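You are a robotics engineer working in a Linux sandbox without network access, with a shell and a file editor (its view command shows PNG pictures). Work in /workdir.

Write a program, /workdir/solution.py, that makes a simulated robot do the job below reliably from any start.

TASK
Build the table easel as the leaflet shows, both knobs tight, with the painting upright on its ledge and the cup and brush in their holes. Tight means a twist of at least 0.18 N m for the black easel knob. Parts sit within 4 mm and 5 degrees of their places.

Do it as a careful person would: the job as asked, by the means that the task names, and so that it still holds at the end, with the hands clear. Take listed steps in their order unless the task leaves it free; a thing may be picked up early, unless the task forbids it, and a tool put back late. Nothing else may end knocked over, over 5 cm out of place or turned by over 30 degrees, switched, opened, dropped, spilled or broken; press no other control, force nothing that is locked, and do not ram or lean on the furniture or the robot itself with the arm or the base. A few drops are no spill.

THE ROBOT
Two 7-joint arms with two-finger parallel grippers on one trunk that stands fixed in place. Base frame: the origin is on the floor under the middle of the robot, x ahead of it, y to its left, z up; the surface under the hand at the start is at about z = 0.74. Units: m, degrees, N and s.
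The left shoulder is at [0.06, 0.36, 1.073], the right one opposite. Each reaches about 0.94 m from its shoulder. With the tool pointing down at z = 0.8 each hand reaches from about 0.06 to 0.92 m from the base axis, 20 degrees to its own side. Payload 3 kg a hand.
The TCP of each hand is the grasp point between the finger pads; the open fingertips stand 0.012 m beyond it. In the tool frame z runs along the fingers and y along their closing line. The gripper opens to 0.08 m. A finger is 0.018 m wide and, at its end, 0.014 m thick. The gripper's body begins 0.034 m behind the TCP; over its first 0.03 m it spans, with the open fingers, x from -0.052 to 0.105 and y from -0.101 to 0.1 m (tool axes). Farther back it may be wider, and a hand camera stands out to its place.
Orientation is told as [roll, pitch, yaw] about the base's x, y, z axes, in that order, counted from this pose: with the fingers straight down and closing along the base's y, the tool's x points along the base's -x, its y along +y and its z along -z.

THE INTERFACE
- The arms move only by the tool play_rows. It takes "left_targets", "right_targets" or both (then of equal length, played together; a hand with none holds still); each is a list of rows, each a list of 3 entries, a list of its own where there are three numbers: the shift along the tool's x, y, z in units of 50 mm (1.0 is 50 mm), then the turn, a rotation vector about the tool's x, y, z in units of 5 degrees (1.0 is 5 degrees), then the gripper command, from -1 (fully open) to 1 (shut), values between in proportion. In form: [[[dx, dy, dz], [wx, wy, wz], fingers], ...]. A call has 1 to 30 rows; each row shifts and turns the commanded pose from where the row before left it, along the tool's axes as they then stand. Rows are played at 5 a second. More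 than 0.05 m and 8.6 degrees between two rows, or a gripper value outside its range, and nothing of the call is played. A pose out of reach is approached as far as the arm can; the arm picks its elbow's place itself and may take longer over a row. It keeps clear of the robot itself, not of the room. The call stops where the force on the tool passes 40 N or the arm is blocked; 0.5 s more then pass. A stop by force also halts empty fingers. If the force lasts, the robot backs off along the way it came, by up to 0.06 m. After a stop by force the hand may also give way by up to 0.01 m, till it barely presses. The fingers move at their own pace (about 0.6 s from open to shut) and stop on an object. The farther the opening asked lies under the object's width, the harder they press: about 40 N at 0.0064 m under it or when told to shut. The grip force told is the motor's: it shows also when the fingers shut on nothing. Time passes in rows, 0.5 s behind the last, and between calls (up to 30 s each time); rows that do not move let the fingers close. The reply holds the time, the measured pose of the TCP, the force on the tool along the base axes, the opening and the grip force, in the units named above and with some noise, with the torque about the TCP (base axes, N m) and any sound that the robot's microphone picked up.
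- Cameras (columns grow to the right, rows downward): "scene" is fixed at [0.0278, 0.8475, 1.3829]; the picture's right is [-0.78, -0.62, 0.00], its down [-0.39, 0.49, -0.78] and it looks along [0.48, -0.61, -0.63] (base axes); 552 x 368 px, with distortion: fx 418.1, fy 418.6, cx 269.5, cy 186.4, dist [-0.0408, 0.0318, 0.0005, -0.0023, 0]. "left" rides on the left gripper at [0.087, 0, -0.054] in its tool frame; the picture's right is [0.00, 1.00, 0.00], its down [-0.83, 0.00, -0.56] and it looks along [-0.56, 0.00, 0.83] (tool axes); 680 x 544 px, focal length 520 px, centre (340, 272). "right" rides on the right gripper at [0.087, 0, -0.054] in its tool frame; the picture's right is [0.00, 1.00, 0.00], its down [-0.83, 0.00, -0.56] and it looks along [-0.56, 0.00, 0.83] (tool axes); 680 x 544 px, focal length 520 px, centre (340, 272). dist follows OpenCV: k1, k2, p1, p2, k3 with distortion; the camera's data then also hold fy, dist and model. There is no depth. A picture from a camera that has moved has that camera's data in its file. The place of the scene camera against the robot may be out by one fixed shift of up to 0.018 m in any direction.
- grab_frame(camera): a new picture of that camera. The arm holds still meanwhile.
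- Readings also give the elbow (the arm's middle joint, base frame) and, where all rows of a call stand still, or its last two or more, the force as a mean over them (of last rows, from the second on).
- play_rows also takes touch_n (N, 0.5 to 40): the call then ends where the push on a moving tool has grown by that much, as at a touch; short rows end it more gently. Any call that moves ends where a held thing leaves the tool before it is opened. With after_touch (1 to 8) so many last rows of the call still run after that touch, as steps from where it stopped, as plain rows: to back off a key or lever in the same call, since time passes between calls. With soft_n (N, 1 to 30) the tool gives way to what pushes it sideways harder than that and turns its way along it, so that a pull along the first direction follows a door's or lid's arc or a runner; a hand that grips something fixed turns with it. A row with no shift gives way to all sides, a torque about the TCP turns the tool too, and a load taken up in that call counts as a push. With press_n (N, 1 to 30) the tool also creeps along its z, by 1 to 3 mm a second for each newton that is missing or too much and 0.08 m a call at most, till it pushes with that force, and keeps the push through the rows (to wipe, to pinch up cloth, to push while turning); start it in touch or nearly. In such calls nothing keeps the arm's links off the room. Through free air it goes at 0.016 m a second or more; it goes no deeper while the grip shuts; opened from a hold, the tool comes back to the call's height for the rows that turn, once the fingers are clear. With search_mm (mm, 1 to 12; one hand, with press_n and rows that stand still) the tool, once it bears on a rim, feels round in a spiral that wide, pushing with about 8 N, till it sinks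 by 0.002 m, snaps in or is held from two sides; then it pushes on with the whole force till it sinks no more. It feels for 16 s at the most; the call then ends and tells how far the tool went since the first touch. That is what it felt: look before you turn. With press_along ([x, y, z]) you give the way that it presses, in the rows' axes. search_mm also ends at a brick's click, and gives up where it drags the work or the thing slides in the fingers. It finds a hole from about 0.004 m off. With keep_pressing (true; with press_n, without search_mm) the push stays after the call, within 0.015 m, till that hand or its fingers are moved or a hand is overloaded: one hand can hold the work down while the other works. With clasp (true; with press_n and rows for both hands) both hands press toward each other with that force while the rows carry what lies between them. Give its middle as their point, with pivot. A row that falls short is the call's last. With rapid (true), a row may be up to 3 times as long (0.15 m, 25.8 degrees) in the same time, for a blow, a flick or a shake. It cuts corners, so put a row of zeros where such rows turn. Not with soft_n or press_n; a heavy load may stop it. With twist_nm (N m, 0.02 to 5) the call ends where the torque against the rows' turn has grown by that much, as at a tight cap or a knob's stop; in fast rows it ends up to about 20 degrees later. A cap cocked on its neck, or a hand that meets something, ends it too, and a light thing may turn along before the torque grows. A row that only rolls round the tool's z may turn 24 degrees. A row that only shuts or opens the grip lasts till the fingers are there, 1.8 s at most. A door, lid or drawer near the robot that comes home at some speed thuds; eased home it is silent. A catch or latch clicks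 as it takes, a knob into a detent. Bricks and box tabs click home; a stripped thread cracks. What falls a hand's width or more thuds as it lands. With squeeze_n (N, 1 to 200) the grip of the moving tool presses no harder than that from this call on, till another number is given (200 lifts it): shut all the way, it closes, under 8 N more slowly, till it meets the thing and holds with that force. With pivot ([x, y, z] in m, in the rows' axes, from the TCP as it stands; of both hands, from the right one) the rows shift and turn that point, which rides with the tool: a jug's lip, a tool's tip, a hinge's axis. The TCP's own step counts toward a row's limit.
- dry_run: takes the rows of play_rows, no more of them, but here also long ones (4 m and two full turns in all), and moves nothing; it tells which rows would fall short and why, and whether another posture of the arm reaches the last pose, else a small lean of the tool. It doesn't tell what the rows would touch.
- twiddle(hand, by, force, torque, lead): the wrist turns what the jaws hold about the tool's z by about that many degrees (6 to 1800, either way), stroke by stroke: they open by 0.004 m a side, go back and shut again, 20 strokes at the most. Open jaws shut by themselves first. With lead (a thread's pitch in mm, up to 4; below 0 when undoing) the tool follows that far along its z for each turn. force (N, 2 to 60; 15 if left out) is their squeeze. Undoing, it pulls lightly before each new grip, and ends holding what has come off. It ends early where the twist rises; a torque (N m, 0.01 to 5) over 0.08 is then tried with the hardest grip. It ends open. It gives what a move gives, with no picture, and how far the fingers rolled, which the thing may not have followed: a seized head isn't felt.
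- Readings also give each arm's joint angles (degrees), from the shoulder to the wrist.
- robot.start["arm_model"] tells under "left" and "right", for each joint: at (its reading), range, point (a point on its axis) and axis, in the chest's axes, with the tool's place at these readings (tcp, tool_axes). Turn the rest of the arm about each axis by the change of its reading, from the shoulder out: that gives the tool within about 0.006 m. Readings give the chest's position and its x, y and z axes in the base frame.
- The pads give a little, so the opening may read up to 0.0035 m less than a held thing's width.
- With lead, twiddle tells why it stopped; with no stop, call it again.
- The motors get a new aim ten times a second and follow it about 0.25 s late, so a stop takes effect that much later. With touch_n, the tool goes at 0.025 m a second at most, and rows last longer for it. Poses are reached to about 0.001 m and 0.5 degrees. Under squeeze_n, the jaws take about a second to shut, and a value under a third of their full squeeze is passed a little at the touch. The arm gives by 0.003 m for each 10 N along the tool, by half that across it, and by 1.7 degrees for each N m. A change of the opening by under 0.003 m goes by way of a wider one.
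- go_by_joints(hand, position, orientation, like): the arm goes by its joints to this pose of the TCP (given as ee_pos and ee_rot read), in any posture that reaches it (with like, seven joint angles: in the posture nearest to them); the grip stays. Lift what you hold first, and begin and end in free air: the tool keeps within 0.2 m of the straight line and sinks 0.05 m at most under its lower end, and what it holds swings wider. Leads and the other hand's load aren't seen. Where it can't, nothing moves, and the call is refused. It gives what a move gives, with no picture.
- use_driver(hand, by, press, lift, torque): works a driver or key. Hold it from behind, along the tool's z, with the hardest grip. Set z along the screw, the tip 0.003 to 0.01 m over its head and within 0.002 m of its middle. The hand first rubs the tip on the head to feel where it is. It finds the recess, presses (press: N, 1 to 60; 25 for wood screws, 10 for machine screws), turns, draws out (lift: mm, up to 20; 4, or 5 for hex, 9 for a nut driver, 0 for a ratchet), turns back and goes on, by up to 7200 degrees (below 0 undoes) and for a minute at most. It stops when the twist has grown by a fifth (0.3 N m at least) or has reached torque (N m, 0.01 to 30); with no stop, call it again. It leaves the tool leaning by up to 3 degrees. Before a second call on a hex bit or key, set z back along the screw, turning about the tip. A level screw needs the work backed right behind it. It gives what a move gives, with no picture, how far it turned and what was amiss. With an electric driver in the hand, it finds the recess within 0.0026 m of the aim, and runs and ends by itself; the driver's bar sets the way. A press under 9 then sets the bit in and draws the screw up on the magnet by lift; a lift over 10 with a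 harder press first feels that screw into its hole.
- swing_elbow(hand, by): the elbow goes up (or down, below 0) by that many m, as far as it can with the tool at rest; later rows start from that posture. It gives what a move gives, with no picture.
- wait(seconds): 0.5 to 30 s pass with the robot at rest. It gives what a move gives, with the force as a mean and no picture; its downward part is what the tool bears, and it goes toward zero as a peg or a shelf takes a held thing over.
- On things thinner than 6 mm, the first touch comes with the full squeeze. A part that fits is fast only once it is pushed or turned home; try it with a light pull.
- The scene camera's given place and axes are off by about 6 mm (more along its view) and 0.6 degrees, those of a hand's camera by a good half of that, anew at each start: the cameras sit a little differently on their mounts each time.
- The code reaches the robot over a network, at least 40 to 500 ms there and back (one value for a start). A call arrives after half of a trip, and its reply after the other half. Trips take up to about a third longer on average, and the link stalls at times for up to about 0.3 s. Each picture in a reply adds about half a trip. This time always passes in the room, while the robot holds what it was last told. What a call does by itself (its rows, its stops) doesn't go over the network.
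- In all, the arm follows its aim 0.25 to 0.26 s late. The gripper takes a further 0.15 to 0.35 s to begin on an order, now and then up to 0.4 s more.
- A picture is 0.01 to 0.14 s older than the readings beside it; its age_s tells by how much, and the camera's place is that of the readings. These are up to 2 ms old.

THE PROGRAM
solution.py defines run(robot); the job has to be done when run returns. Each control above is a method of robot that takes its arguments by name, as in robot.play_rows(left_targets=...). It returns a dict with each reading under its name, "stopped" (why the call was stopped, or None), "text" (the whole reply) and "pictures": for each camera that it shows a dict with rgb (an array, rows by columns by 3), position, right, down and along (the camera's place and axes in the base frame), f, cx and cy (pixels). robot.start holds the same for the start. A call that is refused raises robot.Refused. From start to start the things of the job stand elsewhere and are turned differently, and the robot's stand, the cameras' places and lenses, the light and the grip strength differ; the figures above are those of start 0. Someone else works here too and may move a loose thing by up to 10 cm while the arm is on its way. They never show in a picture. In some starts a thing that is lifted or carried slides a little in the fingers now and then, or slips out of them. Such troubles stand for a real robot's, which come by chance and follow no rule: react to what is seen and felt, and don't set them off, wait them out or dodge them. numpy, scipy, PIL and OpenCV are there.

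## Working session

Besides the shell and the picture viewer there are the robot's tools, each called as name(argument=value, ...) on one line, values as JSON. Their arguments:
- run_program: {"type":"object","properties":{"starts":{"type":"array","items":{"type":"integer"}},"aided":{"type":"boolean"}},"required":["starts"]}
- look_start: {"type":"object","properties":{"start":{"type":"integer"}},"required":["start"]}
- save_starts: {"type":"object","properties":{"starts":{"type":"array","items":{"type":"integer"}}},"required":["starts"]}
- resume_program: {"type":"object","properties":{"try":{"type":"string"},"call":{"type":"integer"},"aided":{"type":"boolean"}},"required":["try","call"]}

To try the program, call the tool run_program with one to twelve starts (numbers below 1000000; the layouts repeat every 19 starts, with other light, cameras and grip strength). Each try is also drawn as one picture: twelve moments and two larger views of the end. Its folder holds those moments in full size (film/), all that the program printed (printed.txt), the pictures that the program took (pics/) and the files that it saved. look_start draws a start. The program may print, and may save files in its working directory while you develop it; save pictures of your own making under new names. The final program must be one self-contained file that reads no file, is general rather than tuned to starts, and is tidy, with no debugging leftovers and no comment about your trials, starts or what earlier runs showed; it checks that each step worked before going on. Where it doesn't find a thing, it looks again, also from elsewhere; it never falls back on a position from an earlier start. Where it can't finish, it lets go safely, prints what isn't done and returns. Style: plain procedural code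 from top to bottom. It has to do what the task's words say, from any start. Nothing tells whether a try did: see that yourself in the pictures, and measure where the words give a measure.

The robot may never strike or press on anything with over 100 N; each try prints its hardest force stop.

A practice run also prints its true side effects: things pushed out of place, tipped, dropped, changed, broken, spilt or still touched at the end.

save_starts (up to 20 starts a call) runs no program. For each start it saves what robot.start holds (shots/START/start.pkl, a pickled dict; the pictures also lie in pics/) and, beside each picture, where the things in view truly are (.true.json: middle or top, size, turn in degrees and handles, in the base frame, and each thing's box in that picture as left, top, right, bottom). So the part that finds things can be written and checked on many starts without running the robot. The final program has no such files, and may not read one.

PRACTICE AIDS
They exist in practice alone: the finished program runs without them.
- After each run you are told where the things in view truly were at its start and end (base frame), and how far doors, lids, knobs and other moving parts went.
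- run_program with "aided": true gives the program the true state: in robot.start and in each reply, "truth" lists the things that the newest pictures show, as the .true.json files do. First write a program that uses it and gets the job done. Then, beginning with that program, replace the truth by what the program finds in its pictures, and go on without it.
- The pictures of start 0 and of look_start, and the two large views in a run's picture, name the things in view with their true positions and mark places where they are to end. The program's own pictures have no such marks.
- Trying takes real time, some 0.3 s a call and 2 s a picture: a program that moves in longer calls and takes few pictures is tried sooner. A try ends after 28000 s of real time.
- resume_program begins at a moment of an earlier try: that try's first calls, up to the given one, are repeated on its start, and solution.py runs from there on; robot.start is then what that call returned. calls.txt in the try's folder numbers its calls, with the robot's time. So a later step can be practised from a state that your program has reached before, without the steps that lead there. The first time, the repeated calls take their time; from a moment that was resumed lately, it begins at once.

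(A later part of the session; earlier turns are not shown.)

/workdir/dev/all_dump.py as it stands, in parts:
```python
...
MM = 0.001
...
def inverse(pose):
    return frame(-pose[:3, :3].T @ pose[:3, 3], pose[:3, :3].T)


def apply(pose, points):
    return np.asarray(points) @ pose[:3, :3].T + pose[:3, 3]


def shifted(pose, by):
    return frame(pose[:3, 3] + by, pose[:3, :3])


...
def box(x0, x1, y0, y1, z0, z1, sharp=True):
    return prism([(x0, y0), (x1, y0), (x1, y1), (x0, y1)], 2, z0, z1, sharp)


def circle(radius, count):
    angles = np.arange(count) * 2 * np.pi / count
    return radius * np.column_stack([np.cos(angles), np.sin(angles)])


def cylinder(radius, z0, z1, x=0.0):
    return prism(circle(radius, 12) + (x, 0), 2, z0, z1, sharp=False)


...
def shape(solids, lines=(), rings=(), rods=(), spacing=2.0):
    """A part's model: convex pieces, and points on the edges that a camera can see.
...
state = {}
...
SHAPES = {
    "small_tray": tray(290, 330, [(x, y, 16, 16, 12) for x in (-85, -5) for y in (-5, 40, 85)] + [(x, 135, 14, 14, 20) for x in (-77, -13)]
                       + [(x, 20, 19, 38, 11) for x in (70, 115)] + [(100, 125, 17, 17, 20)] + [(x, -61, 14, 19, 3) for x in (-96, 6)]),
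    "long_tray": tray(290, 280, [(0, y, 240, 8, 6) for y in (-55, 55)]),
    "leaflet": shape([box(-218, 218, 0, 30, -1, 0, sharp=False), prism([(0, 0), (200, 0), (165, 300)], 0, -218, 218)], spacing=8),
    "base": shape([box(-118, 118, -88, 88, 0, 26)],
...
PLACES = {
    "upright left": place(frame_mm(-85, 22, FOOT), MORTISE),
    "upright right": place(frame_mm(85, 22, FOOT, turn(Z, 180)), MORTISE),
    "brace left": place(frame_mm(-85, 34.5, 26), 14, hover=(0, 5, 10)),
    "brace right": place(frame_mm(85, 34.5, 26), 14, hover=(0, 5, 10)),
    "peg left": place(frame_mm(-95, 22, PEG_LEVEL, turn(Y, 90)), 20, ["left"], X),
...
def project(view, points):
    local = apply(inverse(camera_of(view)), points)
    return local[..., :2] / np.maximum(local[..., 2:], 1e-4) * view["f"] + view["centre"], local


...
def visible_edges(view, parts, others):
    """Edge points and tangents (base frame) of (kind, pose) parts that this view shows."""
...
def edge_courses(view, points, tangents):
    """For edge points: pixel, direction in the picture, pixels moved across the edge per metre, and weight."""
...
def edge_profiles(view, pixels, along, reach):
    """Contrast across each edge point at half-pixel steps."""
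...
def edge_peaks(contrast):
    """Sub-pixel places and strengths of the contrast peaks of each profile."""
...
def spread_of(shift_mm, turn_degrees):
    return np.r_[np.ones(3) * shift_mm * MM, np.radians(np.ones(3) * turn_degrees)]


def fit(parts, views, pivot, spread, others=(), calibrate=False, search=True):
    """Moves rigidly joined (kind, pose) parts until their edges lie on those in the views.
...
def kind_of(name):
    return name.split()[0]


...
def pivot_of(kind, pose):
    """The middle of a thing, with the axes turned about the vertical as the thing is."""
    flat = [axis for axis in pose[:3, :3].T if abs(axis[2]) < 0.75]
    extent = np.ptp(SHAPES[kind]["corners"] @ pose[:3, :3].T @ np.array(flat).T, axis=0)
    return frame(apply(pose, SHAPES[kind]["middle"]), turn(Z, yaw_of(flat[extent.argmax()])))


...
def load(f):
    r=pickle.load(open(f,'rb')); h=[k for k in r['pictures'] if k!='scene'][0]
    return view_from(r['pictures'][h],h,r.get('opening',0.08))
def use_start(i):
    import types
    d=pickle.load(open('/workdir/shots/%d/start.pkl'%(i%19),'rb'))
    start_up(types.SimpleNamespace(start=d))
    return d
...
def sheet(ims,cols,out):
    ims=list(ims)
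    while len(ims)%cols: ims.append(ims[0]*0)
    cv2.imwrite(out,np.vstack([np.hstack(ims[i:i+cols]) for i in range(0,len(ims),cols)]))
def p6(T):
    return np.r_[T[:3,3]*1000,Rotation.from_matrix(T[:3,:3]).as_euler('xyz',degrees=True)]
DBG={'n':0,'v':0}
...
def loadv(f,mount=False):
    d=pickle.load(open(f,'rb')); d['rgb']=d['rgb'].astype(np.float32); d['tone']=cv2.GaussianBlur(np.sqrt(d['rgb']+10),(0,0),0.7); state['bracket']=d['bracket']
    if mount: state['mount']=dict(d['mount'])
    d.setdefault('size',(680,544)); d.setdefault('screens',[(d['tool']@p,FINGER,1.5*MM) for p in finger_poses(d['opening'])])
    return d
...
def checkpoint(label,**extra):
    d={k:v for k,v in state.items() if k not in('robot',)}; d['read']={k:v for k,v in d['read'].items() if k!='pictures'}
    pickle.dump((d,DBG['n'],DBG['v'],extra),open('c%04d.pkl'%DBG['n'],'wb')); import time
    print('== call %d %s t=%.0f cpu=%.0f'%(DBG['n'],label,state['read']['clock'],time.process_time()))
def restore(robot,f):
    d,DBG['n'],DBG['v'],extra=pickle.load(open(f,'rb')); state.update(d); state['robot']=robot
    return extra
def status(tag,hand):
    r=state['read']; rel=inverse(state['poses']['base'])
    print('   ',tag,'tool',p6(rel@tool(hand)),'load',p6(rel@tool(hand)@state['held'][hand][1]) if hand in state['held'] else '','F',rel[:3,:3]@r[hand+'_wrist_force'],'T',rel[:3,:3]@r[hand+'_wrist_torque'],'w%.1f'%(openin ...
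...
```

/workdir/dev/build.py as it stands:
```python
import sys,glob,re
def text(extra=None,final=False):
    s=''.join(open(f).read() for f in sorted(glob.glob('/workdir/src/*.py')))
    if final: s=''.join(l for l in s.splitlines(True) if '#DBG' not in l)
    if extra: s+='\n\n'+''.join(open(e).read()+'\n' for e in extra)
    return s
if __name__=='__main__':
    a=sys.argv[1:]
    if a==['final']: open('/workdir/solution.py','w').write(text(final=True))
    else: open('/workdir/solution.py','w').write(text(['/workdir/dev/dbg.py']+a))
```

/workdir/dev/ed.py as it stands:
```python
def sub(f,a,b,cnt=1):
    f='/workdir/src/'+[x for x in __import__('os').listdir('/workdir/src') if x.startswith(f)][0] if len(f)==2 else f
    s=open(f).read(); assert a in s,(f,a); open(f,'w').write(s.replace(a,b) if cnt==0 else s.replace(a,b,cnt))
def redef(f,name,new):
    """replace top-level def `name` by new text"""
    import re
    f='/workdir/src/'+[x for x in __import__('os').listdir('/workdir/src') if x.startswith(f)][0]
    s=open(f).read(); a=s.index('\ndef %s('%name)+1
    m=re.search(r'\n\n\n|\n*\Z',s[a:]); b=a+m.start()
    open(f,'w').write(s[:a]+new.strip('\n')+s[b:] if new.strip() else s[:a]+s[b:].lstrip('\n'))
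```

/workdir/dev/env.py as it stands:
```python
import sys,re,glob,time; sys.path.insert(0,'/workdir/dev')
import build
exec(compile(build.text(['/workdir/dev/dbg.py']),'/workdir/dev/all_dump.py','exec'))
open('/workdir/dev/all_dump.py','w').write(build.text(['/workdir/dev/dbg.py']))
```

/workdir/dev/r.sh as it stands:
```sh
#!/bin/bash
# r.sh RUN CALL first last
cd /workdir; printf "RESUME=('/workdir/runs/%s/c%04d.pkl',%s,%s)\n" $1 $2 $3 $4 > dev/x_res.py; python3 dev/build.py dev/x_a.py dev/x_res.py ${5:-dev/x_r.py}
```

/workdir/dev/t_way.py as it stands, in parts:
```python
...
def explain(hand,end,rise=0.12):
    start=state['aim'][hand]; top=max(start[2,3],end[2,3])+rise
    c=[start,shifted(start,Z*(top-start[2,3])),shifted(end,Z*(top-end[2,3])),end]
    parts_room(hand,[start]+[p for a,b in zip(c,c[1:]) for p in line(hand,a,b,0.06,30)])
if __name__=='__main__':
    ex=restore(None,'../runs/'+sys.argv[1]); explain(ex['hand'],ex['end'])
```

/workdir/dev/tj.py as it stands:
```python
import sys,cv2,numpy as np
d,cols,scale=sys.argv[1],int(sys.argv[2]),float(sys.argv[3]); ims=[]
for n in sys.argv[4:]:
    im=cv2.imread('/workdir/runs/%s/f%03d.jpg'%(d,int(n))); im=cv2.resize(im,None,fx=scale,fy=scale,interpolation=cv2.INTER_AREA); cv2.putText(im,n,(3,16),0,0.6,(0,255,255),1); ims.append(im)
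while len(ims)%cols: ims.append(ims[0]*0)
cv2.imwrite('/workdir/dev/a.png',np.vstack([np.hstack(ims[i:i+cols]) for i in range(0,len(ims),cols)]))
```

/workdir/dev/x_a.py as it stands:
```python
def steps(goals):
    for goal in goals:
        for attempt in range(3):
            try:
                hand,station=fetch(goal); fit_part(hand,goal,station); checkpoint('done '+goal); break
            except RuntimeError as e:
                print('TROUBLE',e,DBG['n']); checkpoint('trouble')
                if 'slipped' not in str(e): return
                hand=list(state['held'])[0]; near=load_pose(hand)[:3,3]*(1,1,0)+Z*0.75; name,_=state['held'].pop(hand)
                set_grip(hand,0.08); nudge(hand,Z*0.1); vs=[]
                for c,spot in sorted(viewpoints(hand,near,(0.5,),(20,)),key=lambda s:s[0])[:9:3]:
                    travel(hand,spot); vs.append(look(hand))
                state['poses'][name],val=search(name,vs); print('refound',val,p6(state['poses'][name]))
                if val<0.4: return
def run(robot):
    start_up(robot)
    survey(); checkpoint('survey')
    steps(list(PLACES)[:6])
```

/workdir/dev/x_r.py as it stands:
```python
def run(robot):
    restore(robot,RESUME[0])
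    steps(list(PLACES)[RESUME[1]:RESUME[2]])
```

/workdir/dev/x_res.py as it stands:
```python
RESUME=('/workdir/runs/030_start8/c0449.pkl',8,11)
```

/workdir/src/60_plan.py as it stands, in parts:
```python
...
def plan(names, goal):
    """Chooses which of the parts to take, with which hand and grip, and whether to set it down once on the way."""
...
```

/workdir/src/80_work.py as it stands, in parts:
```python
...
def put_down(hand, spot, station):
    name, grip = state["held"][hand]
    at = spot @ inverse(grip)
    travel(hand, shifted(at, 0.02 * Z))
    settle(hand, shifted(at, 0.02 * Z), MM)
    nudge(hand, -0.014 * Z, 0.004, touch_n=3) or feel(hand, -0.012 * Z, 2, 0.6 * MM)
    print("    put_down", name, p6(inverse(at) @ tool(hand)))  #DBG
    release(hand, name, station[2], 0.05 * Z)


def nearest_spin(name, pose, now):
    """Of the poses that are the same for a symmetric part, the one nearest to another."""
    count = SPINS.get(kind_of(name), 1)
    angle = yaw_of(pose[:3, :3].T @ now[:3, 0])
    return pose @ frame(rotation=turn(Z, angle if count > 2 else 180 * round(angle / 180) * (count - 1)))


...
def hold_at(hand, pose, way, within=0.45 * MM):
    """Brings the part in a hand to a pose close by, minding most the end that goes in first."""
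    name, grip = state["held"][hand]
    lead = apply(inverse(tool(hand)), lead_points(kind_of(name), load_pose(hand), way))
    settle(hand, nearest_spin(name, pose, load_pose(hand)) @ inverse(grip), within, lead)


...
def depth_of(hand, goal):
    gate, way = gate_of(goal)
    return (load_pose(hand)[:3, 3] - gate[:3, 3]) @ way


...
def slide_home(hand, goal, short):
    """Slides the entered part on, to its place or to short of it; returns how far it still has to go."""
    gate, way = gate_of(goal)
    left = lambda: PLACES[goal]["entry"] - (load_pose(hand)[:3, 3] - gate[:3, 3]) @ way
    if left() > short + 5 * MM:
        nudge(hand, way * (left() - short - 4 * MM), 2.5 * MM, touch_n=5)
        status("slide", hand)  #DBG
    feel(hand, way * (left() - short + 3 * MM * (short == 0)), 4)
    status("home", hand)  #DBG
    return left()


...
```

View /workdir/dev/a.png

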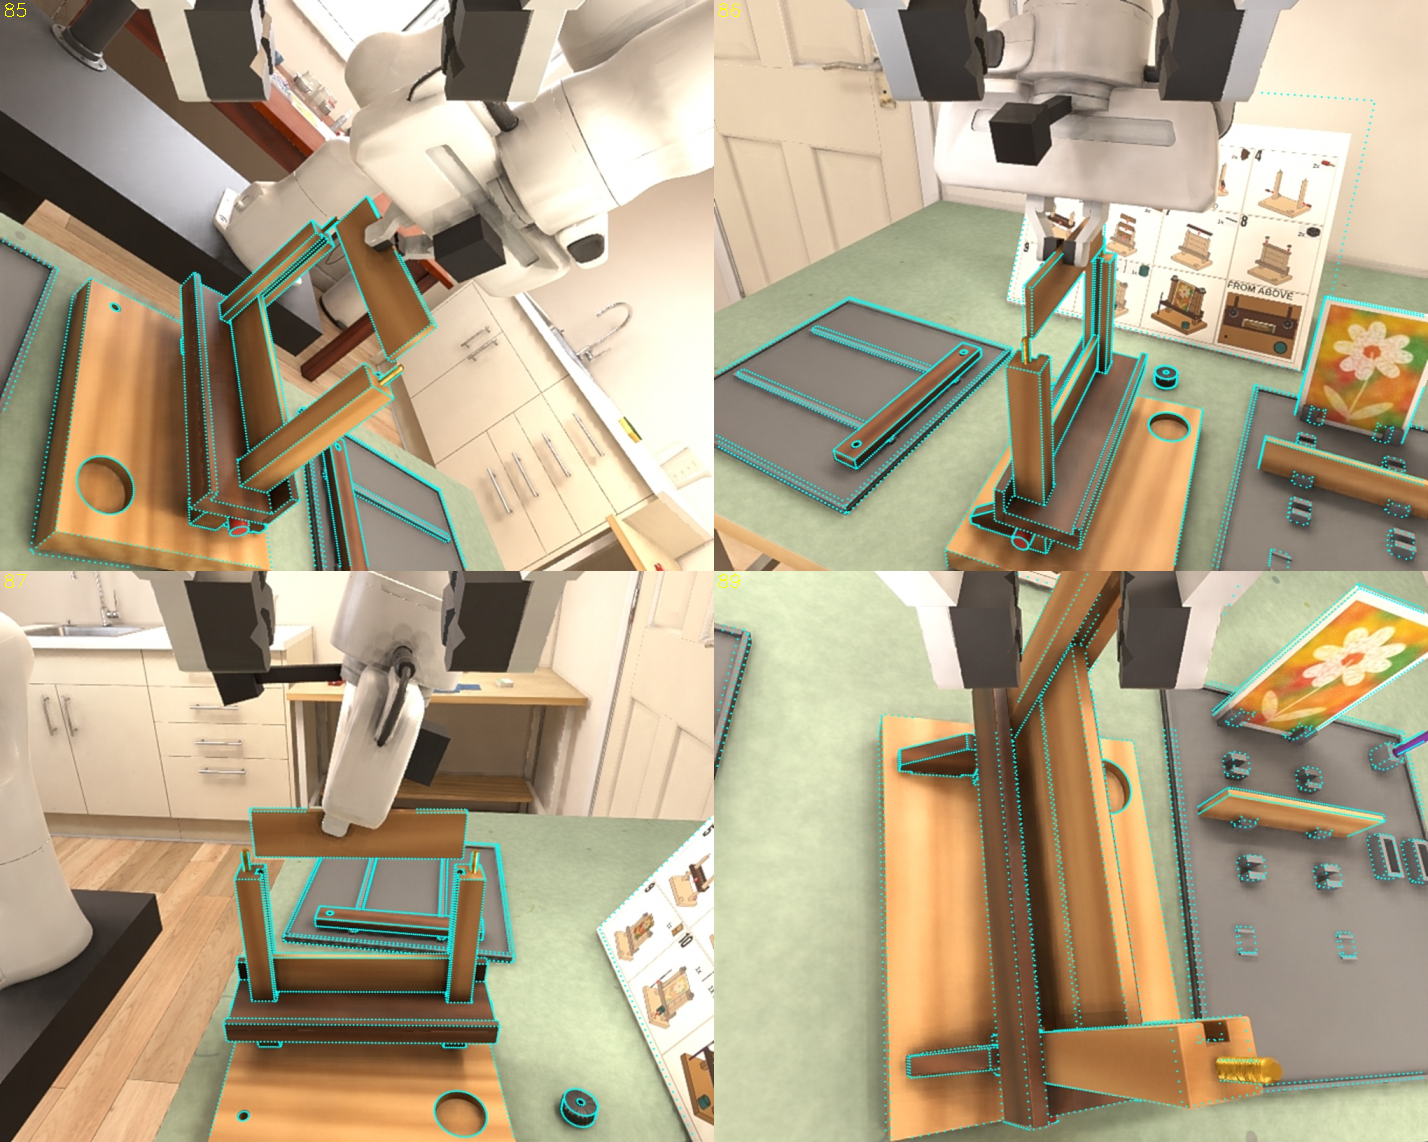

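```bash
cd /workdir/dev; export OMP_NUM_THREADS=1 OPENBLAS_NUM_THREADS=1; python3 - <<'E'
from env import *
import pickle
print(pickle.load(open('/workdir/runs/031_start8/c0537.pkl','rb'))[3].keys())
E
python3 - <<'E'
from t_way import *
restore(None,'../runs/031_start8/c0519.pkl')
cost,name,hand,grip,start,end,spot=plan(['slat 2'],'slat high')
print(cost,hand,p6(spot),p6(end[1]),p6(state['poses']['base']))
restore(None,'../runs/031_start8/c0537.pkl')
explain(hand,shifted(spot@inverse(state['held'][hand][1]),0.02*Z))
E
```

```text
dict_keys([])
3.6340524304927 right [ 760.   -270.    740.      0.      0.     89.83] [ 759.79 -341.    776.    180.    -28.     89.83] [488.08 205.48 739.97  -0.05   0.05   5.19]
pos | spin lean | finger palm mate link load spare apart
[577.  55. 821.] [ 90. -20.  -0.   0.] [ 12.    8.5  12.   12.   12.   51.8 337. ]
[577.  55. 881.] [ 90. -20.  -0.   0.] [ 12.   12.   12.   12.   12.   52.1 339.5]
[577.  55. 941.] [ 90. -20.  -0.   0.] [ 12.   12.   12.   12.   12.   50.5 345.3]
[607.  12. 941.] [ 90. -20.  -0.   0.] [ 12.   12.   12.   12.   12.   52.2 382.8]
[638. -30. 941.] [ 90. -20.  -0.   0.] [ 12.   12.   12.   12.   12.   52.7 417.2]
[668. -72. 941.] [ 90. -20.   0.   0.] [ 12.   12.   12.   12.    8.1  51.9 447.4]
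[ 699. -115.  941.] [ 90. -20.   0.   0.] [ 12.   12.   12.   12.   12.   49.9 472.7]
[ 730. -157.  941.] [ 90. -20.   0.   0.] [ 12.   12.   12.   12.   12.   46.5 490.6]
[ 760. -199.  941.] [ 90. -20.   0.   0.] [ 12.   12.   12.   12.   12.   41.4 503.1]
[ 760. -199.  893.] [ 90. -20.   0.   0.] [ 12.   12.   12.   12.   12.   42.8 501.5]
[ 760. -199.  845.] [ 90. -20.   0.   0.] [ 12.   -6.5  12.   12.   12.   42.8 497.7]
[ 760. -199.  797.] [ 90. -20.   0.   0.] [ 12.   -7.4  12.   12.   12.   41.5 493.4]
```

```bash
cd /workdir/dev; export OMP_NUM_THREADS=1 OPENBLAS_NUM_THREADS=1; python3 - <<'E'
from ed import *
sub('80',"    at = spot @ inverse(grip)\n","    at = nearest_spin(name, spot, station[1] @ grip) @ inverse(grip)\n")
sub('80',"""        status("slide", hand)  #DBG
""","""        if PLACES[goal]["entry"] > 0.03:
            hold_at(hand, shifted(gate, way * depth_of(hand, goal)), way, 0.8 * MM)
        status("slide", hand)  #DBG
""")
sub('/workdir/dev/x_a.py',"checkpoint('trouble')","DBG['n']+=1000; checkpoint('trouble'); DBG['n']-=1000")
E
cd ..; dev/r.sh 031_start8 519 9 11
```

```text
(no output)
```

resume_program(try="031_start8", call=519, aided=true)

```text
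start 8: the program ran to its end; ended at 1540 s after 213 calls; force stops 0; side effects: none; picture: runs/032_start8/film.png
truly, at the start (base frame, m): easel base middle [0.489, 0.207, 0.753], turned 5.0 degrees; easel upright middle [0.526, 0.648, 0.762], turned 5.0 degrees; easel brace middle [0.555, -0.13, 0.77], turned -90.0 degrees; red ledge peg middle [0.474, 0.026, 0.753], turned 0.0 degrees; easel upright middle [0.524, 0.596, 0.762], turned 5.0 degrees; easel brace middle [0.555, -0.175, 0.77], turned -90.0 degrees; red ledge peg middle [0.474, -0.056, 0.753], turned -180.0 degrees; easel ledge middle [0.447, 0.512, 0.769], turned 168.0 degrees; easel slat middle [0.53, -0.015, 0.765], turned -90.0 degrees; easel slat middle [0.575, -0.015, 0.765], turned -90.0 degrees; easel slat middle [0.62, -0.015, 0.765], turned -90.0 degrees; easel top rail middle [0.512, 0.428, 0.758], turned -3.0 degrees; flower painting middle [0.67, -0.015, 0.821], turned -90.0 degrees; teal dipper middle [0.537, -0.261, 0.757], turned 37.0 degrees; purple brush middle [0.66, -0.16, 0.823], turned -90.0 degrees; black easel knob middle [0.418, -0.216, 0.75], turned -127.0 degrees
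truly, at the end (base frame, m): easel base middle [0.489, 0.207, 0.753], turned 5.0 degrees; easel upright middle [0.574, 0.237, 0.855], turned -175.0 degrees; easel brace middle [0.4, 0.257, 0.776], turned 5.0 degrees; easel upright middle [0.403, 0.222, 0.854], turned 5.0 degrees; easel brace middle [0.569, 0.272, 0.776], turned 5.0 degrees; easel ledge middle [0.49, 0.217, 0.824], turned 5.0 degrees; easel slat middle [0.487, 0.229, 0.842], turned 5.0 degrees; easel slat middle [0.489, 0.229, 0.92], turned 5.0 degrees; easel slat middle [0.487, 0.229, 0.881], turned -175.0 degrees; easel top rail middle [0.487, 0.228, 0.96], turned 4.0 degrees; flower painting middle [0.67, -0.015, 0.821], turned -90.0 degrees; teal dipper middle [0.537, -0.261, 0.757], turned 37.0 degrees; purple brush middle [0.66, -0.16, 0.823], turned -90.0 degrees; black easel knob middle [0.418, -0.216, 0.75], turned -126.0 degrees; black easel knob middle [0.676, 0.186, 0.747], turned -23.0 degrees; small parts board middle [0.535, -0.06, 0.754], turned -90.0 degrees
 -0.  ] w27.2 by as much as was asked; the c []
    view 104 15 doubt 1.90
    view 105 14 doubt 0.74
    view 106 13 doubt 0.67
    anchor 104 0.82 0.92 [ 0.88 -0.23 -0.22] [ 0.5   0.76 -1.93  0.12  0.01 -0.04]
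    anchor 105 0.82 0.92 [ 0.88 -0.23 -0.22] [ 0.71 -0.27 -1.17  0.59  0.07  0.08]
    anchor 106 0.82 0.95 [ 0.88 -0.23 -0.22] [ 0.55  0.32 -1.64  0.07  0.   -0.04]
    refit upright left 0.94 [-0.48  0.39  1.49  0.08 -0.42 -0.11]
    refit upright right 0.91 [-0.33 -0.26  0.65 -0.13 -0.33  0.12]
    load rail 0.94 [ 1.45  0.55  1.08  0.35 -0.29 -0.04] [0.15 0.2  0.1  0.21 0.06 0.12]
    hop [0. 0.] tool [ 21.58  20.74 239.58 178.83 -14.85 179.45] load [  0.59  21.   222.82   0.04   0.12 179.76] F [ 0.18 -0.22  1.  ] T [ 0.01 -0.08 -0.02] w27.2 by as much as was asked; the c []
    hop [0. 0.] tool [ 21.17  21.68 239.28 178.83 -14.85 179.45] load [  0.18  21.94 222.52   0.04   0.12 179.76] F [-0.79  0.17  0.1 ] T [-0.04 -0.06 -0.  ] w27.2 by as much as was asked; the c []
    hop [0.7 0. ] tool [ 22.18  21.79 238.88 178.83 -14.85 179.45] load [  1.19  22.04 222.12   0.04   0.12 179.76] F [0.87 0.72 1.  ] T [ 0.01 -0.1   0.02] w27.2 by as much as was asked; the c []
    hop [-0.7  0. ] tool [ 21.01  21.1  238.68 178.83 -14.65 179.45] load [  0.08  21.35 221.84   0.04   0.32 179.76] F [-0.15 -0.49 -0.2 ] T [ 0.01 -0.04 -0.01] w27.2 by as much as was asked; the c []
    hop [0.  0.7] tool [  21.04   21.39  238.78  178.43  -14.75 -179.95] load [   0.08   21.58  221.98   -0.35    0.22 -179.75] F [-1.19  0.21 -0.2 ] T [ 0.04 -0.   -0.01] w27.2 by as much as was asked; the c []
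    hop [ 0.  -0.7] tool [ 22.94  21.32 237.88 178.83 -14.35 179.35] load [  2.1   21.61 220.94   0.04   0.62 179.66] F [-0.31 -0.07  0.9 ] T [-0.   -0.03 -0.01] w27.2 by as much as was asked; the c []
    slide tool [ 21.86  21.52 232.98 178.73 -14.55 179.35] load [  0.96  21.85 216.11  -0.06   0.42 179.63] F [-0.1   0.01 -1.2 ] T [-0.   -0.02  0.06] w27.2 by as much as was asked; the c []
    home tool [ 21.87  21.62 232.98 178.73 -14.55 179.35] load [  0.97  21.95 216.11  -0.06   0.42 179.63] F [-0.08  0.21  1.3 ] T [ 0.02 -0.03  0.02] w27.2 by as much as was asked; the c []
    view 107 132 doubt 0.58
    anchor 107 0.89 0.92 [1.49 0.37 0.01] [ 0.98  0.33 -0.52 -0.1   0.28 -0.01]
    refit rail placed 0.97 [  1.47  -0.49   8.26   0.97   6.76 178.84]
    TRUE rail placed [-0.16 -0.91 10.  ] yaw -1.0 tilt 6 base err [-1.07 -1.71  0.39]
== call 732 done rail placed t=1540 cpu=35
```

```bash
cd /workdir; grep -v "anchor\|view " runs/032_start8/printed.txt | cut -c1-200 | head -44; cd dev; export OMP_NUM_THREADS=1 OPENBLAS_NUM_THREADS=1; python3 tj.py 032_start8 2 0.7 98 100 105 107
```

```text
    look_at slat 2 1.00 [0.99 0.62 0.09 0.2  0.12 0.19]
  plan 3.6 slat 2 right [ 71.   0.  36. 180. -20. 180.] relay drop 0
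    pick slat 2 width 5.6 [ 0.02 -0.4   0.3  -0.22 -0.03  0.05] dz 0.0 0.0
    put_down slat 2 [-0.59 -1.33 -0.2   0.21  0.13  0.26]
== call 547 relay slat high t=1249 cpu=17
    look_at slat 2 0.96 [ 1.81 -1.1   0.99  0.5  -0.01 -0.08]
  plan 0.0 slat 2 right [-15.   0.  33. 180.   0. 180.]  drop 0
    pick slat 2 width 5.5 [-0.32 -0.02 -0.59 -0.32  0.22 -0.32] dz 0.0 0.0
    refit upright left 0.89 [-0.24  0.04  1.28  0.01 -0.53 -0.05]
    refit upright right 0.96 [-0.09 -0.15  0.92 -0.19 -0.21  0.72]
    load slat 2 0.94 [-1.01 -2.04 -0.08  0.96  0.12 -0.14] [0.11 0.17 0.1  0.26 0.09 0.13]
    hop [0. 0.] tool [-16.83  23.3  232.34 178.94  -0.06 179.65] load [ -1.13  21.28 199.5    0.22   0.05 179.97] F [ 0.66 -0.46  0.  ] T [-0.   -0.    0.04] w5.5  []
    slide tool [-16.06  23.77 196.64 178.94  -0.06 179.65] load [ -0.36  21.76 163.8    0.22   0.05 179.97] F [ 0.4  -0.04  0.1 ] T [-0.01  0.01  0.02] w5.5  []
    home tool [-15.89  24.56 194.55 179.04  -0.06 179.65] load [ -0.19  22.49 161.71   0.32   0.05 179.97] F [-0.12 -0.19  0.8 ] T [-0.03  0.    0.02] w5.5 by as much as was asked; the c []
    refit slat high 0.98 [  1.36   0.41   1.11  -0.82  -0.03 179.71]
    TRUE slat high [-1.07  0.18  0.5 ] yaw 0.0 tilt 0 base err [-1.96 -0.96  0.41]
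== call 597 done slat high t=1342 cpu=27
    look_at rail 0.89 [-0.04  0.64  0.3   1.   -0.25 -0.02]
  plan 0.2 rail left [-20.   0.  15. 180. -15.   0.]  drop 0
    pick rail width 27.2 [-0.   -0.46 -0.25 -0.08 -0.01 -0.11] dz 2.0 5.75
    refit upright left 0.95 [-0.13  0.26  1.57  0.06 -0.58  0.23]
    refit upright right 0.92 [-0.27 -0.34  0.57 -0.23 -0.21  0.54]
    load rail 0.96 [-0.71 -0.48  1.49  0.85  0.42 -0.37] [0.15 0.23 0.11 0.21 0.07 0.14]
    hop [0. 0.] tool [ 20.25  22.57 239.48 179.43 -14.56 179.63] load [  0.53  22.07 222.87   0.18   0.12 179.95] F [-0.37  0.34  0.  ] T [-0.   -0.02  0.01] w27.2 by as much as was asked; the c []
    hop [0. 0.] tool [ 20.31  22.16 239.68 179.03 -14.76 179.63] load [  0.53  21.81 223.14  -0.2   -0.08 179.85] F [-0.12 -1.19  0.2 ] T [-0.01 -0.06 -0.02] w27.2 by as much as was asked; the c []
    hop [0.7 0. ] tool [ 19.65  22.62 239.88 179.03 -14.76 179.63] load [ -0.13  22.27 223.34  -0.2   -0.08 179.85] F [-0.18  0.22  0.3 ] T [-0.03 -0.08 -0.  ] w27.2 by as much as was asked; the c []
    hop [-0.7  0. ] tool [ 19.07  21.78 239.27 179.13 -14.46 179.63] load [ -0.63  21.39 222.63  -0.11   0.22 179.87] F [0.35 0.47 0.8 ] T [-0.01 -0.09 -0.  ] w27.2 by as much as was asked; the c []
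    hop [0.  0.7] tool [ 19.47  22.84 239.28 179.13 -14.46 179.53] load [ -0.22  22.49 222.63  -0.11   0.22 179.77] F [ 0.7  -0.07  0.6 ] T [ 0.01 -0.04 -0.01] w27.2 by as much as was asked; the c []
    hop [ 0.  -0.7] tool [ 19.34  21.45 239.27 179.13 -14.46 179.63] load [ -0.36  21.06 222.63  -0.11   0.22 179.87] F [ 0.75 -0.58  0.7 ] T [ 0.01 -0.02 -0.  ] w27.2 by as much as was asked; the c [
    refit upright left 0.94 [-0.48  0.39  1.49  0.08 -0.42 -0.11]
    refit upright right 0.91 [-0.33 -0.26  0.65 -0.13 -0.33  0.12]
    load rail 0.94 [ 1.45  0.55  1.08  0.35 -0.29 -0.04] [0.15 0.2  0.1  0.21 0.06 0.12]
    hop [0. 0.] tool [ 21.58  20.74 239.58 178.83 -14.85 179.45] load [  0.59  21.   222.82   0.04   0.12 179.76] F [ 0.18 -0.22  1.  ] T [ 0.01 -0.08 -0.02] w27.2 by as much as was asked; the c []
    hop [0. 0.] tool [ 21.17  21.68 239.28 178.83 -14.85 179.45] load [  0.18  21.94 222.52   0.04   0.12 179.76] F [-0.79  0.17  0.1 ] T [-0.04 -0.06 -0.  ] w27.2 by as much as was asked; the c []
    hop [0.7 0. ] tool [ 22.18  21.79 238.88 178.83 -14.85 179.45] load [  1.19  22.04 222.12   0.04   0.12 179.76] F [0.87 0.72 1.  ] T [ 0.01 -0.1   0.02] w27.2 by as much as was asked; the c []
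    hop [-0.7  0. ] tool [ 21.01  21.1  238.68 178.83 -14.65 179.45] load [  0.08  21.35 221.84   0.04   0.32 179.76] F [-0.15 -0.49 -0.2 ] T [ 0.01 -0.04 -0.01] w27.2 by as much as was asked; the c [
    hop [0.  0.7] tool [  21.04   21.39  238.78  178.43  -14.75 -179.95] load [   0.08   21.58  221.98   -0.35    0.22 -179.75] F [-1.19  0.21 -0.2 ] T [ 0.04 -0.   -0.01] w27.2 by as much as was aske
    hop [ 0.  -0.7] tool [ 22.94  21.32 237.88 178.83 -14.35 179.35] load [  2.1   21.61 220.94   0.04   0.62 179.66] F [-0.31 -0.07  0.9 ] T [-0.   -0.03 -0.01] w27.2 by as much as was asked; the c [
    slide tool [ 21.86  21.52 232.98 178.73 -14.55 179.35] load [  0.96  21.85 216.11  -0.06   0.42 179.63] F [-0.1   0.01 -1.2 ] T [-0.   -0.02  0.06] w27.2 by as much as was asked; the c []
    home tool [ 21.87  21.62 232.98 178.73 -14.55 179.35] load [  0.97  21.95 216.11  -0.06   0.42 179.63] F [-0.08  0.21  1.3 ] T [ 0.02 -0.03  0.02] w27.2 by as much as was asked; the c []
    refit rail placed 0.97 [  1.47  -0.49   8.26   0.97   6.76 178.84]
    TRUE rail placed [-0.16 -0.91 10.  ] yaw -1.0 tilt 6 base err [-1.07 -1.71  0.39]
== call 732 done rail placed t=1540 cpu=35
```

View /workdir/dev/a.png

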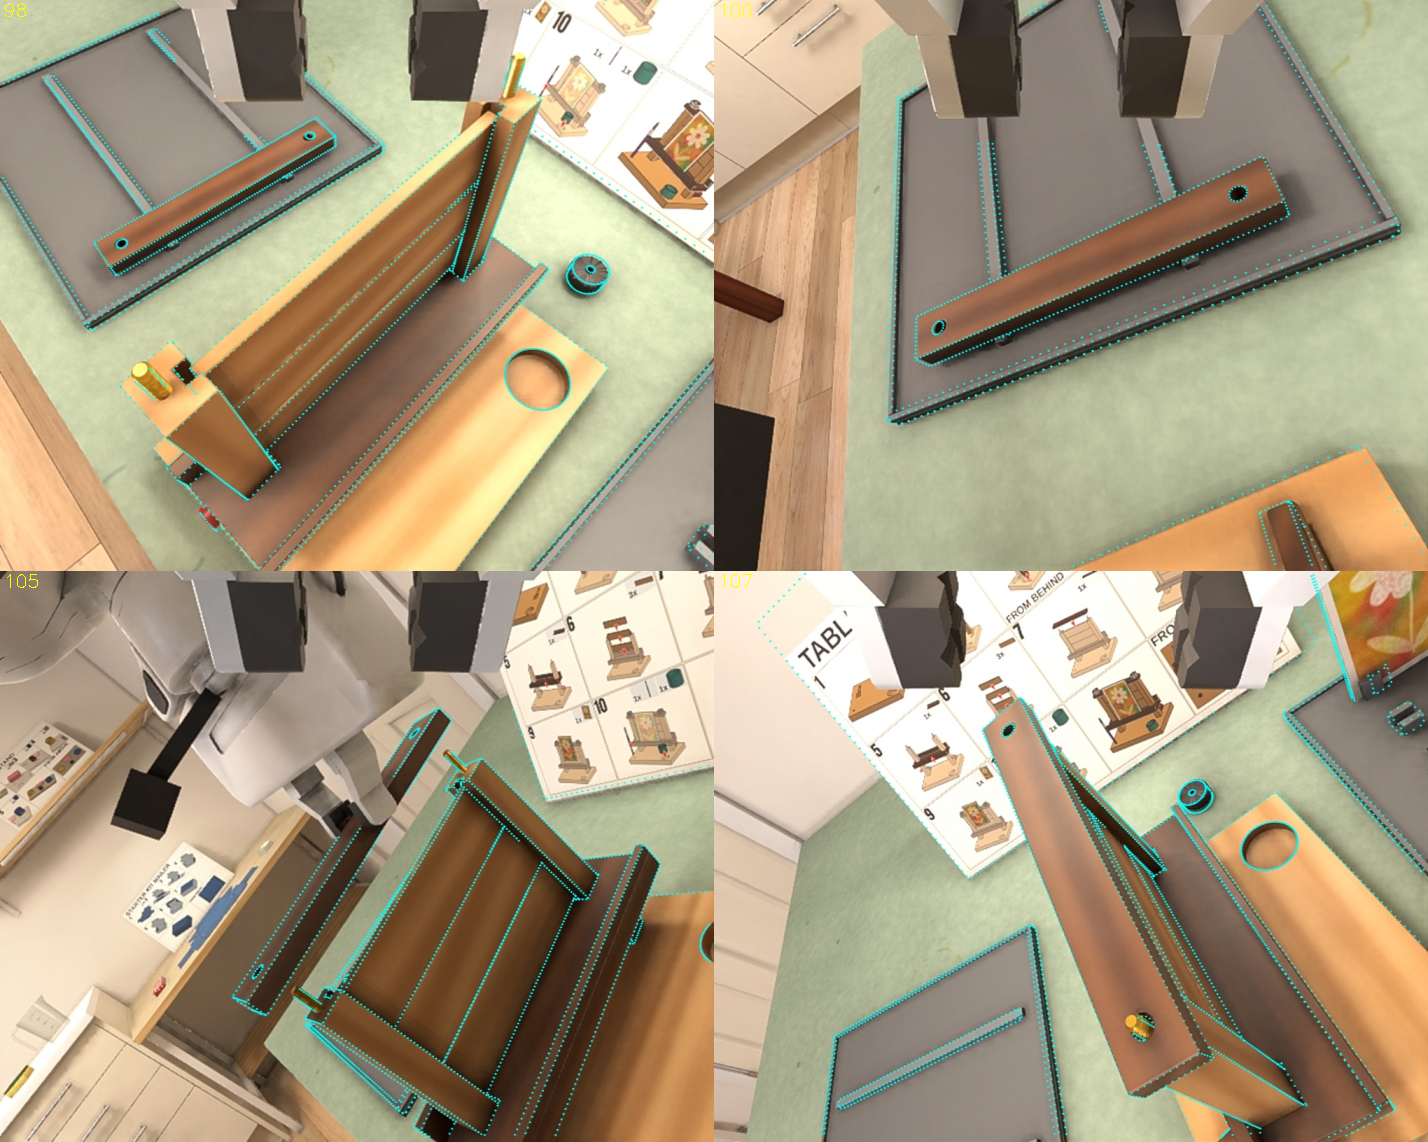

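```bash
cd /workdir/dev; export OMP_NUM_THREADS=1 OPENBLAS_NUM_THREADS=1; cat tz.py; cat > t_z2.py <<'E'
from env import *
# zoom on given local points: RUN  half_mm cols  id:name:x,y,z ...
use_start(8)
run,half,cols=sys.argv[1],float(sys.argv[2]),int(sys.argv[3]); ims=[]
for a in sys.argv[4:]:
    i,name,xyz=a.split(':'); i=int(i)
    v=loadv(f'../runs/{run}/v{i:03d}.pkl',True); f=pickle.load(open(f'../runs/{run}/f{i:03d}.pkl','rb')); v['given']=f['given']
    pose=f['poses'].get(name)
    if pose is None: pose=[p for k,p in f['parts'] if k==kind_of(name)][-1]
    c=apply(pose,np.array(eval(xyz))*MM); px,loc=project(v,c); s=half*MM/loc[2]*v['f']; z=180/s
    M=np.float32([[z,0,180-z*px[0]],[0,z,180-z*px[1]]]); im=cv2.warpAffine(v['rgb'][...,::-1].astype(np.uint8),M,(360,360),flags=cv2.INTER_CUBIC)
    for p in project(v,visible_edges(v,f['parts'],[])[0])[0]: cv2.circle(im,tuple(np.round(M@np.r_[p,1]).astype(int).tolist()),1,(255,255,0),-1)
    im=np.ascontiguousarray(im[::-1,::-1]); cv2.putText(im,a,(2,14),0,0.45,(0,255,255),1); ims.append(im)
sheet(ims,cols,'a.png')
E
python3 t_z2.py 032_start8 22 4 "98:upright left:-2.75,0,205" "98:upright right:-2.75,0,205" "107:upright left:-2.75,0,208" "100:rail:87.75,0,12" "100:rail:-87.75,0,12" "101:upright left:-2.75,0,212" "101:upright right:-2.75,0,212"  "102:upright left:-2.75,0,212" "102:upright right:-2.75,0,212" "103:upright left:-2.75,0,212" "103:upright right:-2.75,0,212" "106:upright right:-2.75,0,212"
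```

```text
# tz.py RUN name(kind) size cols ids... : zoom on a part, raw + overlay
from env import *
run,kind,half,cols=sys.argv[1],sys.argv[2],float(sys.argv[3]),int(sys.argv[4]); use_start(int(run.split('start')[1])); ims=[]; raws=[]
for n in sys.argv[5:]:
    v=loadv('../runs/%s/v%03d.pkl'%(run,int(n)),True); f=pickle.load(open('../runs/%s/f%03d.pkl'%(run,int(n)),'rb')); v['given']=f['given']
    held=[p for k,p in f['parts'][len(f['poses']):] if k==kind]
    pose=f['poses'][kind] if kind in f['poses'] else held[0]
    c,l=project(v,apply(pose,SHAPES[kind_of(kind)]['middle'])); s=half*MM*v['f']/l[2]; z=240/s
    M=np.float32([[z,0,240-z*c[0]],[0,z,240-z*c[1]]]); im=cv2.warpAffine((255*(v['rgb'][...,::-1]/255)**0.6).astype(np.uint8),M,(480,480),flags=cv2.INTER_CUBIC); raws.append(im[::-1,::-1].copy())
    for p in project(v,visible_edges(v,f['parts'],[])[0])[0]: cv2.circle(im,tuple(int(round(x*16)) for x in M@np.r_[p,1]),14,(255,255,0),-1,cv2.LINE_AA,4)
    ims.append(im[::-1,::-1].copy())
sheet(raws+ims,cols,'a.png')
```

View /workdir/dev/a.png

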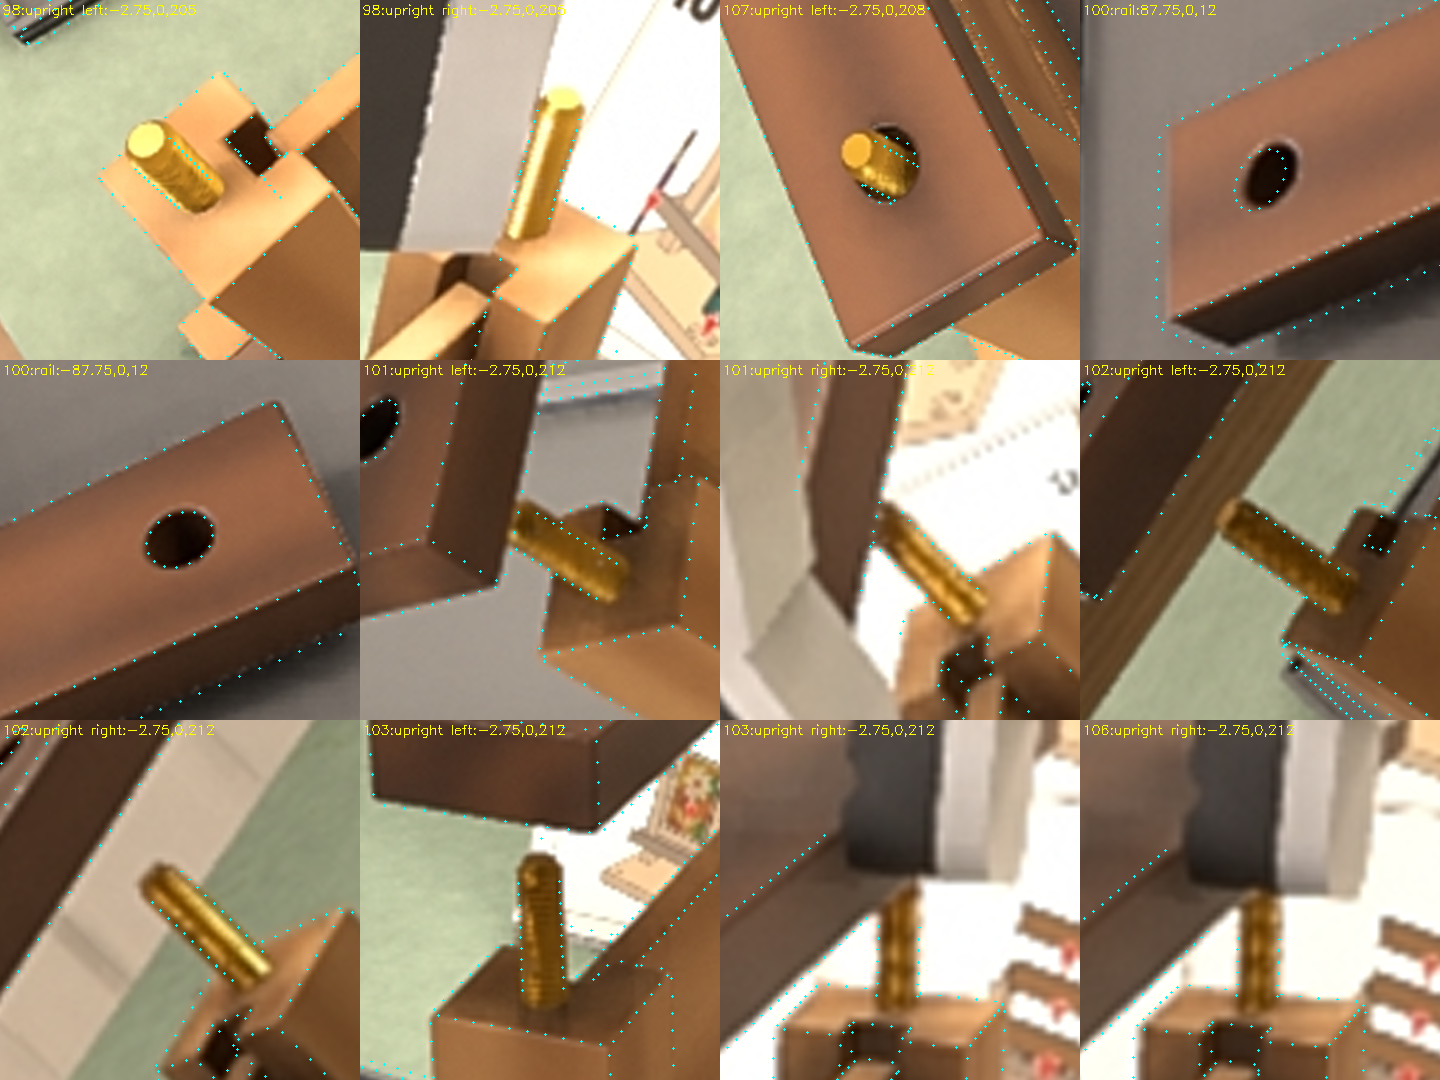

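```bash
cd /workdir/dev; cat t_dim.py | head -40; cat dims.py
```

```text
from env import *
exec(open('dims.py').read())
use_start(0)
state['mount'],B=pickle.load(open('/workdir/dev/cal0.pkl','rb'))
L=lambda *n:[load('/workdir/runs/005_start0/%s.pkl'%k) for k in n]
def go(kind,T,vs,sp=spread_of([2,2,.4],[.3,.3,2])):
    mv,q,u=fit([(kind,T)],vs,frame(apply(T,SHAPES[kind]['middle'])),sp); T=mv@T
    print(kind,p6(T),round(q,2)); return T
def at(kind,c,R): return frame(np.array(c)-R@SHAPES[kind]['middle'],R)
ims=[]
vs=L('up_top','up_a','up_b','up_side','ledge_top')
Ru=turn(Z,-3)@np.column_stack([Z,-Y,X])
U=[go('upright',at('upright',c,Ru),vs) for c in ([.515,.596,.762],[.518,.648,.762])]
dims('upright',[(u,vs) for u in U]); ims+=[draw(v,[('upright',u) for u in U],z=.95) for v in vs[1:3]]
vs=L('ledge_top','ledge_end','ledge_end2','up_side','up_top')+[load('/workdir/runs/007_start0/cal_right_8.pkl')]
Le=go('ledge',at('ledge',[.607,.501,.768],turn(Z,-178)),vs,spread_of([2,2,1],[1,1,2])); dims('ledge',[(Le,vs)]); ims+=[draw(v,[('ledge',Le)],z=.95) for v in vs[1:3]]
vs=vs+[load('/workdir/runs/007_start0/cal_right_7.pkl')]+L('base_l')
Ra=go('rail',at('rail',[.503,.428,.758],turn(Z,-3)),vs); dims('rail',[(Ra,vs)]); ims+=[draw(v,[('rail',Ra)],z=.95) for v in vs[0:1]]
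vs=L('tray_top','peg_top','peg_obl','brace_top','brace_side','paint','cup')
S=[go('slat',at('slat',[x,-.015,.765],turn(Z,-90)),vs) for x in (.53,.575,.62)]; dims('slat',[(s,vs) for s in S])
Bs=[go('brace',at('brace',[.555,y,.770],turn(Z,-90)),vs) for y in (-.13,-.175)]; dims('brace',[(s,vs) for s in Bs])
Pg=[go('peg',at('peg',[.474,y,.753],align(Z,d*Y)),vs) for y,d in ((.026,-1),(-.056,1))]
Pa=go('painting',at('painting',[.67,-.015,.821],turn(Z,-90)),vs);dims('painting',[(Pa,vs)])
Br=go('brush',at('brush',[.66,-.16,.823],turn(Z,-90)),vs)
Cu=go('cup',at('cup',[.466,-.174,.763],turn(Z,-90)),vs)
Kn=go('knob',at('knob',[.344,-.06,.747],turn(Z,-90)),L('knob'))
ims+=[draw(vs[4],[('slat',s) for s in S]+[('brace',b) for b in Bs]+[('cup',Cu)],z=.95)]
sheet(ims,3,'a.png')
sheet([draw(vs[1],[('peg',Pg[0])],crop=True),draw(vs[4],[('brace',Bs[1])],crop=True),draw(vs[5],[('brush',Br)],crop=True),draw(vs[6],[('cup',Cu)],crop=True),draw(L('knob')[0],[('knob',Kn)],crop=True),draw(vs[5],[('painting',Pa)],crop=True),draw(vs[3],[('brush',Br)],crop=True),draw(L('base_l')[0],[('rail',Ra)],crop=True)],4,'b.png')
def dims(kind,items,scale=2.0):
    # items: list of (pose,[views]); solves a shift for every distinct coordinate level
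    rows=[];keys={}
    for k,(T,vs) in enumerate(items):
      for v in vs:
        P,Tn=visible_edges(v,[(kind,T)],[])
        if not len(P): continue
        c,g,w=edge_profiles(v,P,Tn,10); pl,s=edge_peaks(c)
        L=apply(inverse(T),P)*1000; tl=Tn@T[:3,:3]; gl=g@T[:3,:3]/1000
        for i in range(len(P)):
            if abs(tl[i]).max()<0.99999: continue
            e={}
            for a in range(3):
                if abs(tl[i,a])<0.5:
                    e[keys.setdefault(('xyz'[a],round(L[i,a],1)+0.0),len(keys))]=gl[i,a]
            rows.append((e,pl[i],s[i]))
    A=np.zeros((len(rows),len(keys)))
    for i,r in enumerate(rows):
        for j,x in r[0].items(): A[i,j]=x
    pl=np.array([r[1] for r in rows]); s=np.array([r[2] for r in rows]); d=np.zeros(len(keys))
    for sc in [scale*2,scale*1.5,scale,1.2,1,0.8,0.8]:
        m=s*np.exp(-0.5*((pl-(A@d)[:,None])/sc)**2); ch=np.arange(len(pl)),m.argmax(1)
        N=A.T@(A*m[ch][:,None])+np.eye(len(d))*0.5; d=np.linalg.solve(N,A.T@(m[ch]*pl[ch]))
    sd=np.sqrt(np.diag(np.linalg.inv(N)))
    print(kind,'; '.join('%s%g>%.2f(%.2f)'%(k[0],k[1],k[1]+d[j],sd[j]) for k,j in sorted(keys.items()) if sd[j]<0.4))
```

```bash
cd /workdir/dev; export OMP_NUM_THREADS=1 OPENBLAS_NUM_THREADS=1; cat > t_par.py <<'E'
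from env import *
use_start(8)
def group(run,ids):
    vs=[]
    for i in ids:
        v=loadv(f'../runs/{run}/v{i:03d}.pkl',True); f=pickle.load(open(f'../runs/{run}/f{i:03d}.pkl','rb')); v['given']=f['given']; vs.append(v)
    return vs,f['parts']
def score(kind,groups,sel=None):
    tot=0;n=0
    for vs,parts in groups:
        for k,(kd,pose) in enumerate(parts):
            if kd!=kind: continue
            oth=parts[:k]+parts[k+1:]
            for part in ([vs] if len(vs)>1 else []):
                mv,q,_=fit([(kind,pose)],part,pivot_of(kind,pose),spread_of(1.5,0.7),oth,search=False)
                for v in part:
                    # per-view slip removal
                    m2,_,_=fit([(kind,mv@pose)],[v],pivot_of(kind,pose),spread_of(0.3,0.1),oth,search=False)
                    P,T=visible_edges(v,[(kind,m2@mv@pose)],oth)
                    if sel is not None and len(P):
                        keep=sel(apply(inverse(m2@mv@pose),P)*1000); P,T=P[keep],T[keep]
                    if len(P)<3: continue
                    px,al,g,w=edge_courses(v,P,T); pl,s=edge_peaks(edge_profiles(v,px,al,5))
                    tot+=((s*np.exp(-0.5*(pl/0.7)**2)).max(1)*w).sum(); n+=w.sum()
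    return tot/n
def scan(kind,make,p,name,vals,groups,sel=None):
    out=[]
    for x in vals:
        SHAPES[kind]=make(**{**p,name:x}); out.append(score(kind,groups,sel))
    print(kind,name,' '.join('%g:%.3f'%t for t in zip(vals,out))); p[name]=vals[int(np.argmax(out))]
if __name__=='__main__':
    G=[group('032_start8',i) for i in ([99,100],[101,102,103],[104,105,106])]
    mk=lambda L,hx,r,W,H: shape([box(-L,L,-W,W,0,H)],rings=[((x,0,z),Z,r) for x in(-hx,hx) for z in (0,H)],spacing=1.5)
    p=dict(L=104,hx=87.75,r=4,W=14,H=12); ends=lambda P:abs(P[:,0])>80
    scan('rail',mk,p,'L',[102.5,103,103.25,103.5,104],G,ends); scan('rail',mk,p,'hx',[86.5,86.75,87,87.25,87.5,87.75],G,ends); scan('rail',mk,p,'r',[3.4,3.6,3.8,4,4.2],G,ends);scan('rail',mk,p,'L',[102.5,103,103.25,103.5,104],G,ends)
    G+=[group('030_start8',i) for i in ([76,77,78],[70,71,72])]+[group('031_start8',[85,86,87])]; G=G[1:]
    mk=lambda sx,r,gx,gw,top: shape([box(-10,gx,-12,12,0,198),box(gx,10,-12,12,0,73),box(gx,10,-12,-gw,73,198),box(gx,10,gw,12,73,198),cylinder(r,198,top,sx)],rings=[((x,0,56),X,3.4) for x in(-10,10)]+[((sx,0,top),Z,r-0.7)],rods=[(199,top-1.5,r,r,sx)],spacing=1.5)
    p=dict(sx=-2.75,r=3,gx=4.5,gw=3.65,top=217); top=lambda P:P[:,2]>198.5
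    scan('upright',mk,p,'sx',[-3.25,-2.75,-2.25,-2,-1.75,-1.25],G,top); scan('upright',mk,p,'r',[2.5,2.75,3,3.25],G,top); scan('upright',mk,p,'top',[216,217,218,219,220],G,top)
    scan('upright',mk,p,'gx',[3,3.5,4,4.5,5],G,lambda P:(P[:,2]>190)&(P[:,2]<198.5)&(abs(P[:,1])<4.5)&(P[:,0]>0))
E
time python3 t_par.py
```

```text
rail L 102.5:0.583 103:0.612 103.25:0.625 103.5:0.638 104:0.665
rail hx 86.5:0.621 86.75:0.638 87:0.652 87.25:0.668 87.5:0.669 87.75:0.665
rail r 3.4:0.641 3.6:0.655 3.8:0.664 4:0.669 4.2:0.664
rail L 102.5:0.588 103:0.616 103.25:0.630 103.5:0.644 104:0.669
upright sx -3.25:0.424 -2.75:0.529 -2.25:0.597 -2:0.602 -1.75:0.602 -1.25:0.518
upright r 2.5:0.732 2.75:0.710 3:0.602 3.25:0.459
upright top 216:0.686 217:0.732 218:0.700 219:0.673 220:0.652
upright gx 3:0.680 3.5:0.703 4:0.728 4.5:0.701 5:0.645
real	0m36.747s
user	0m35.721s
sys	0m0.230s
```

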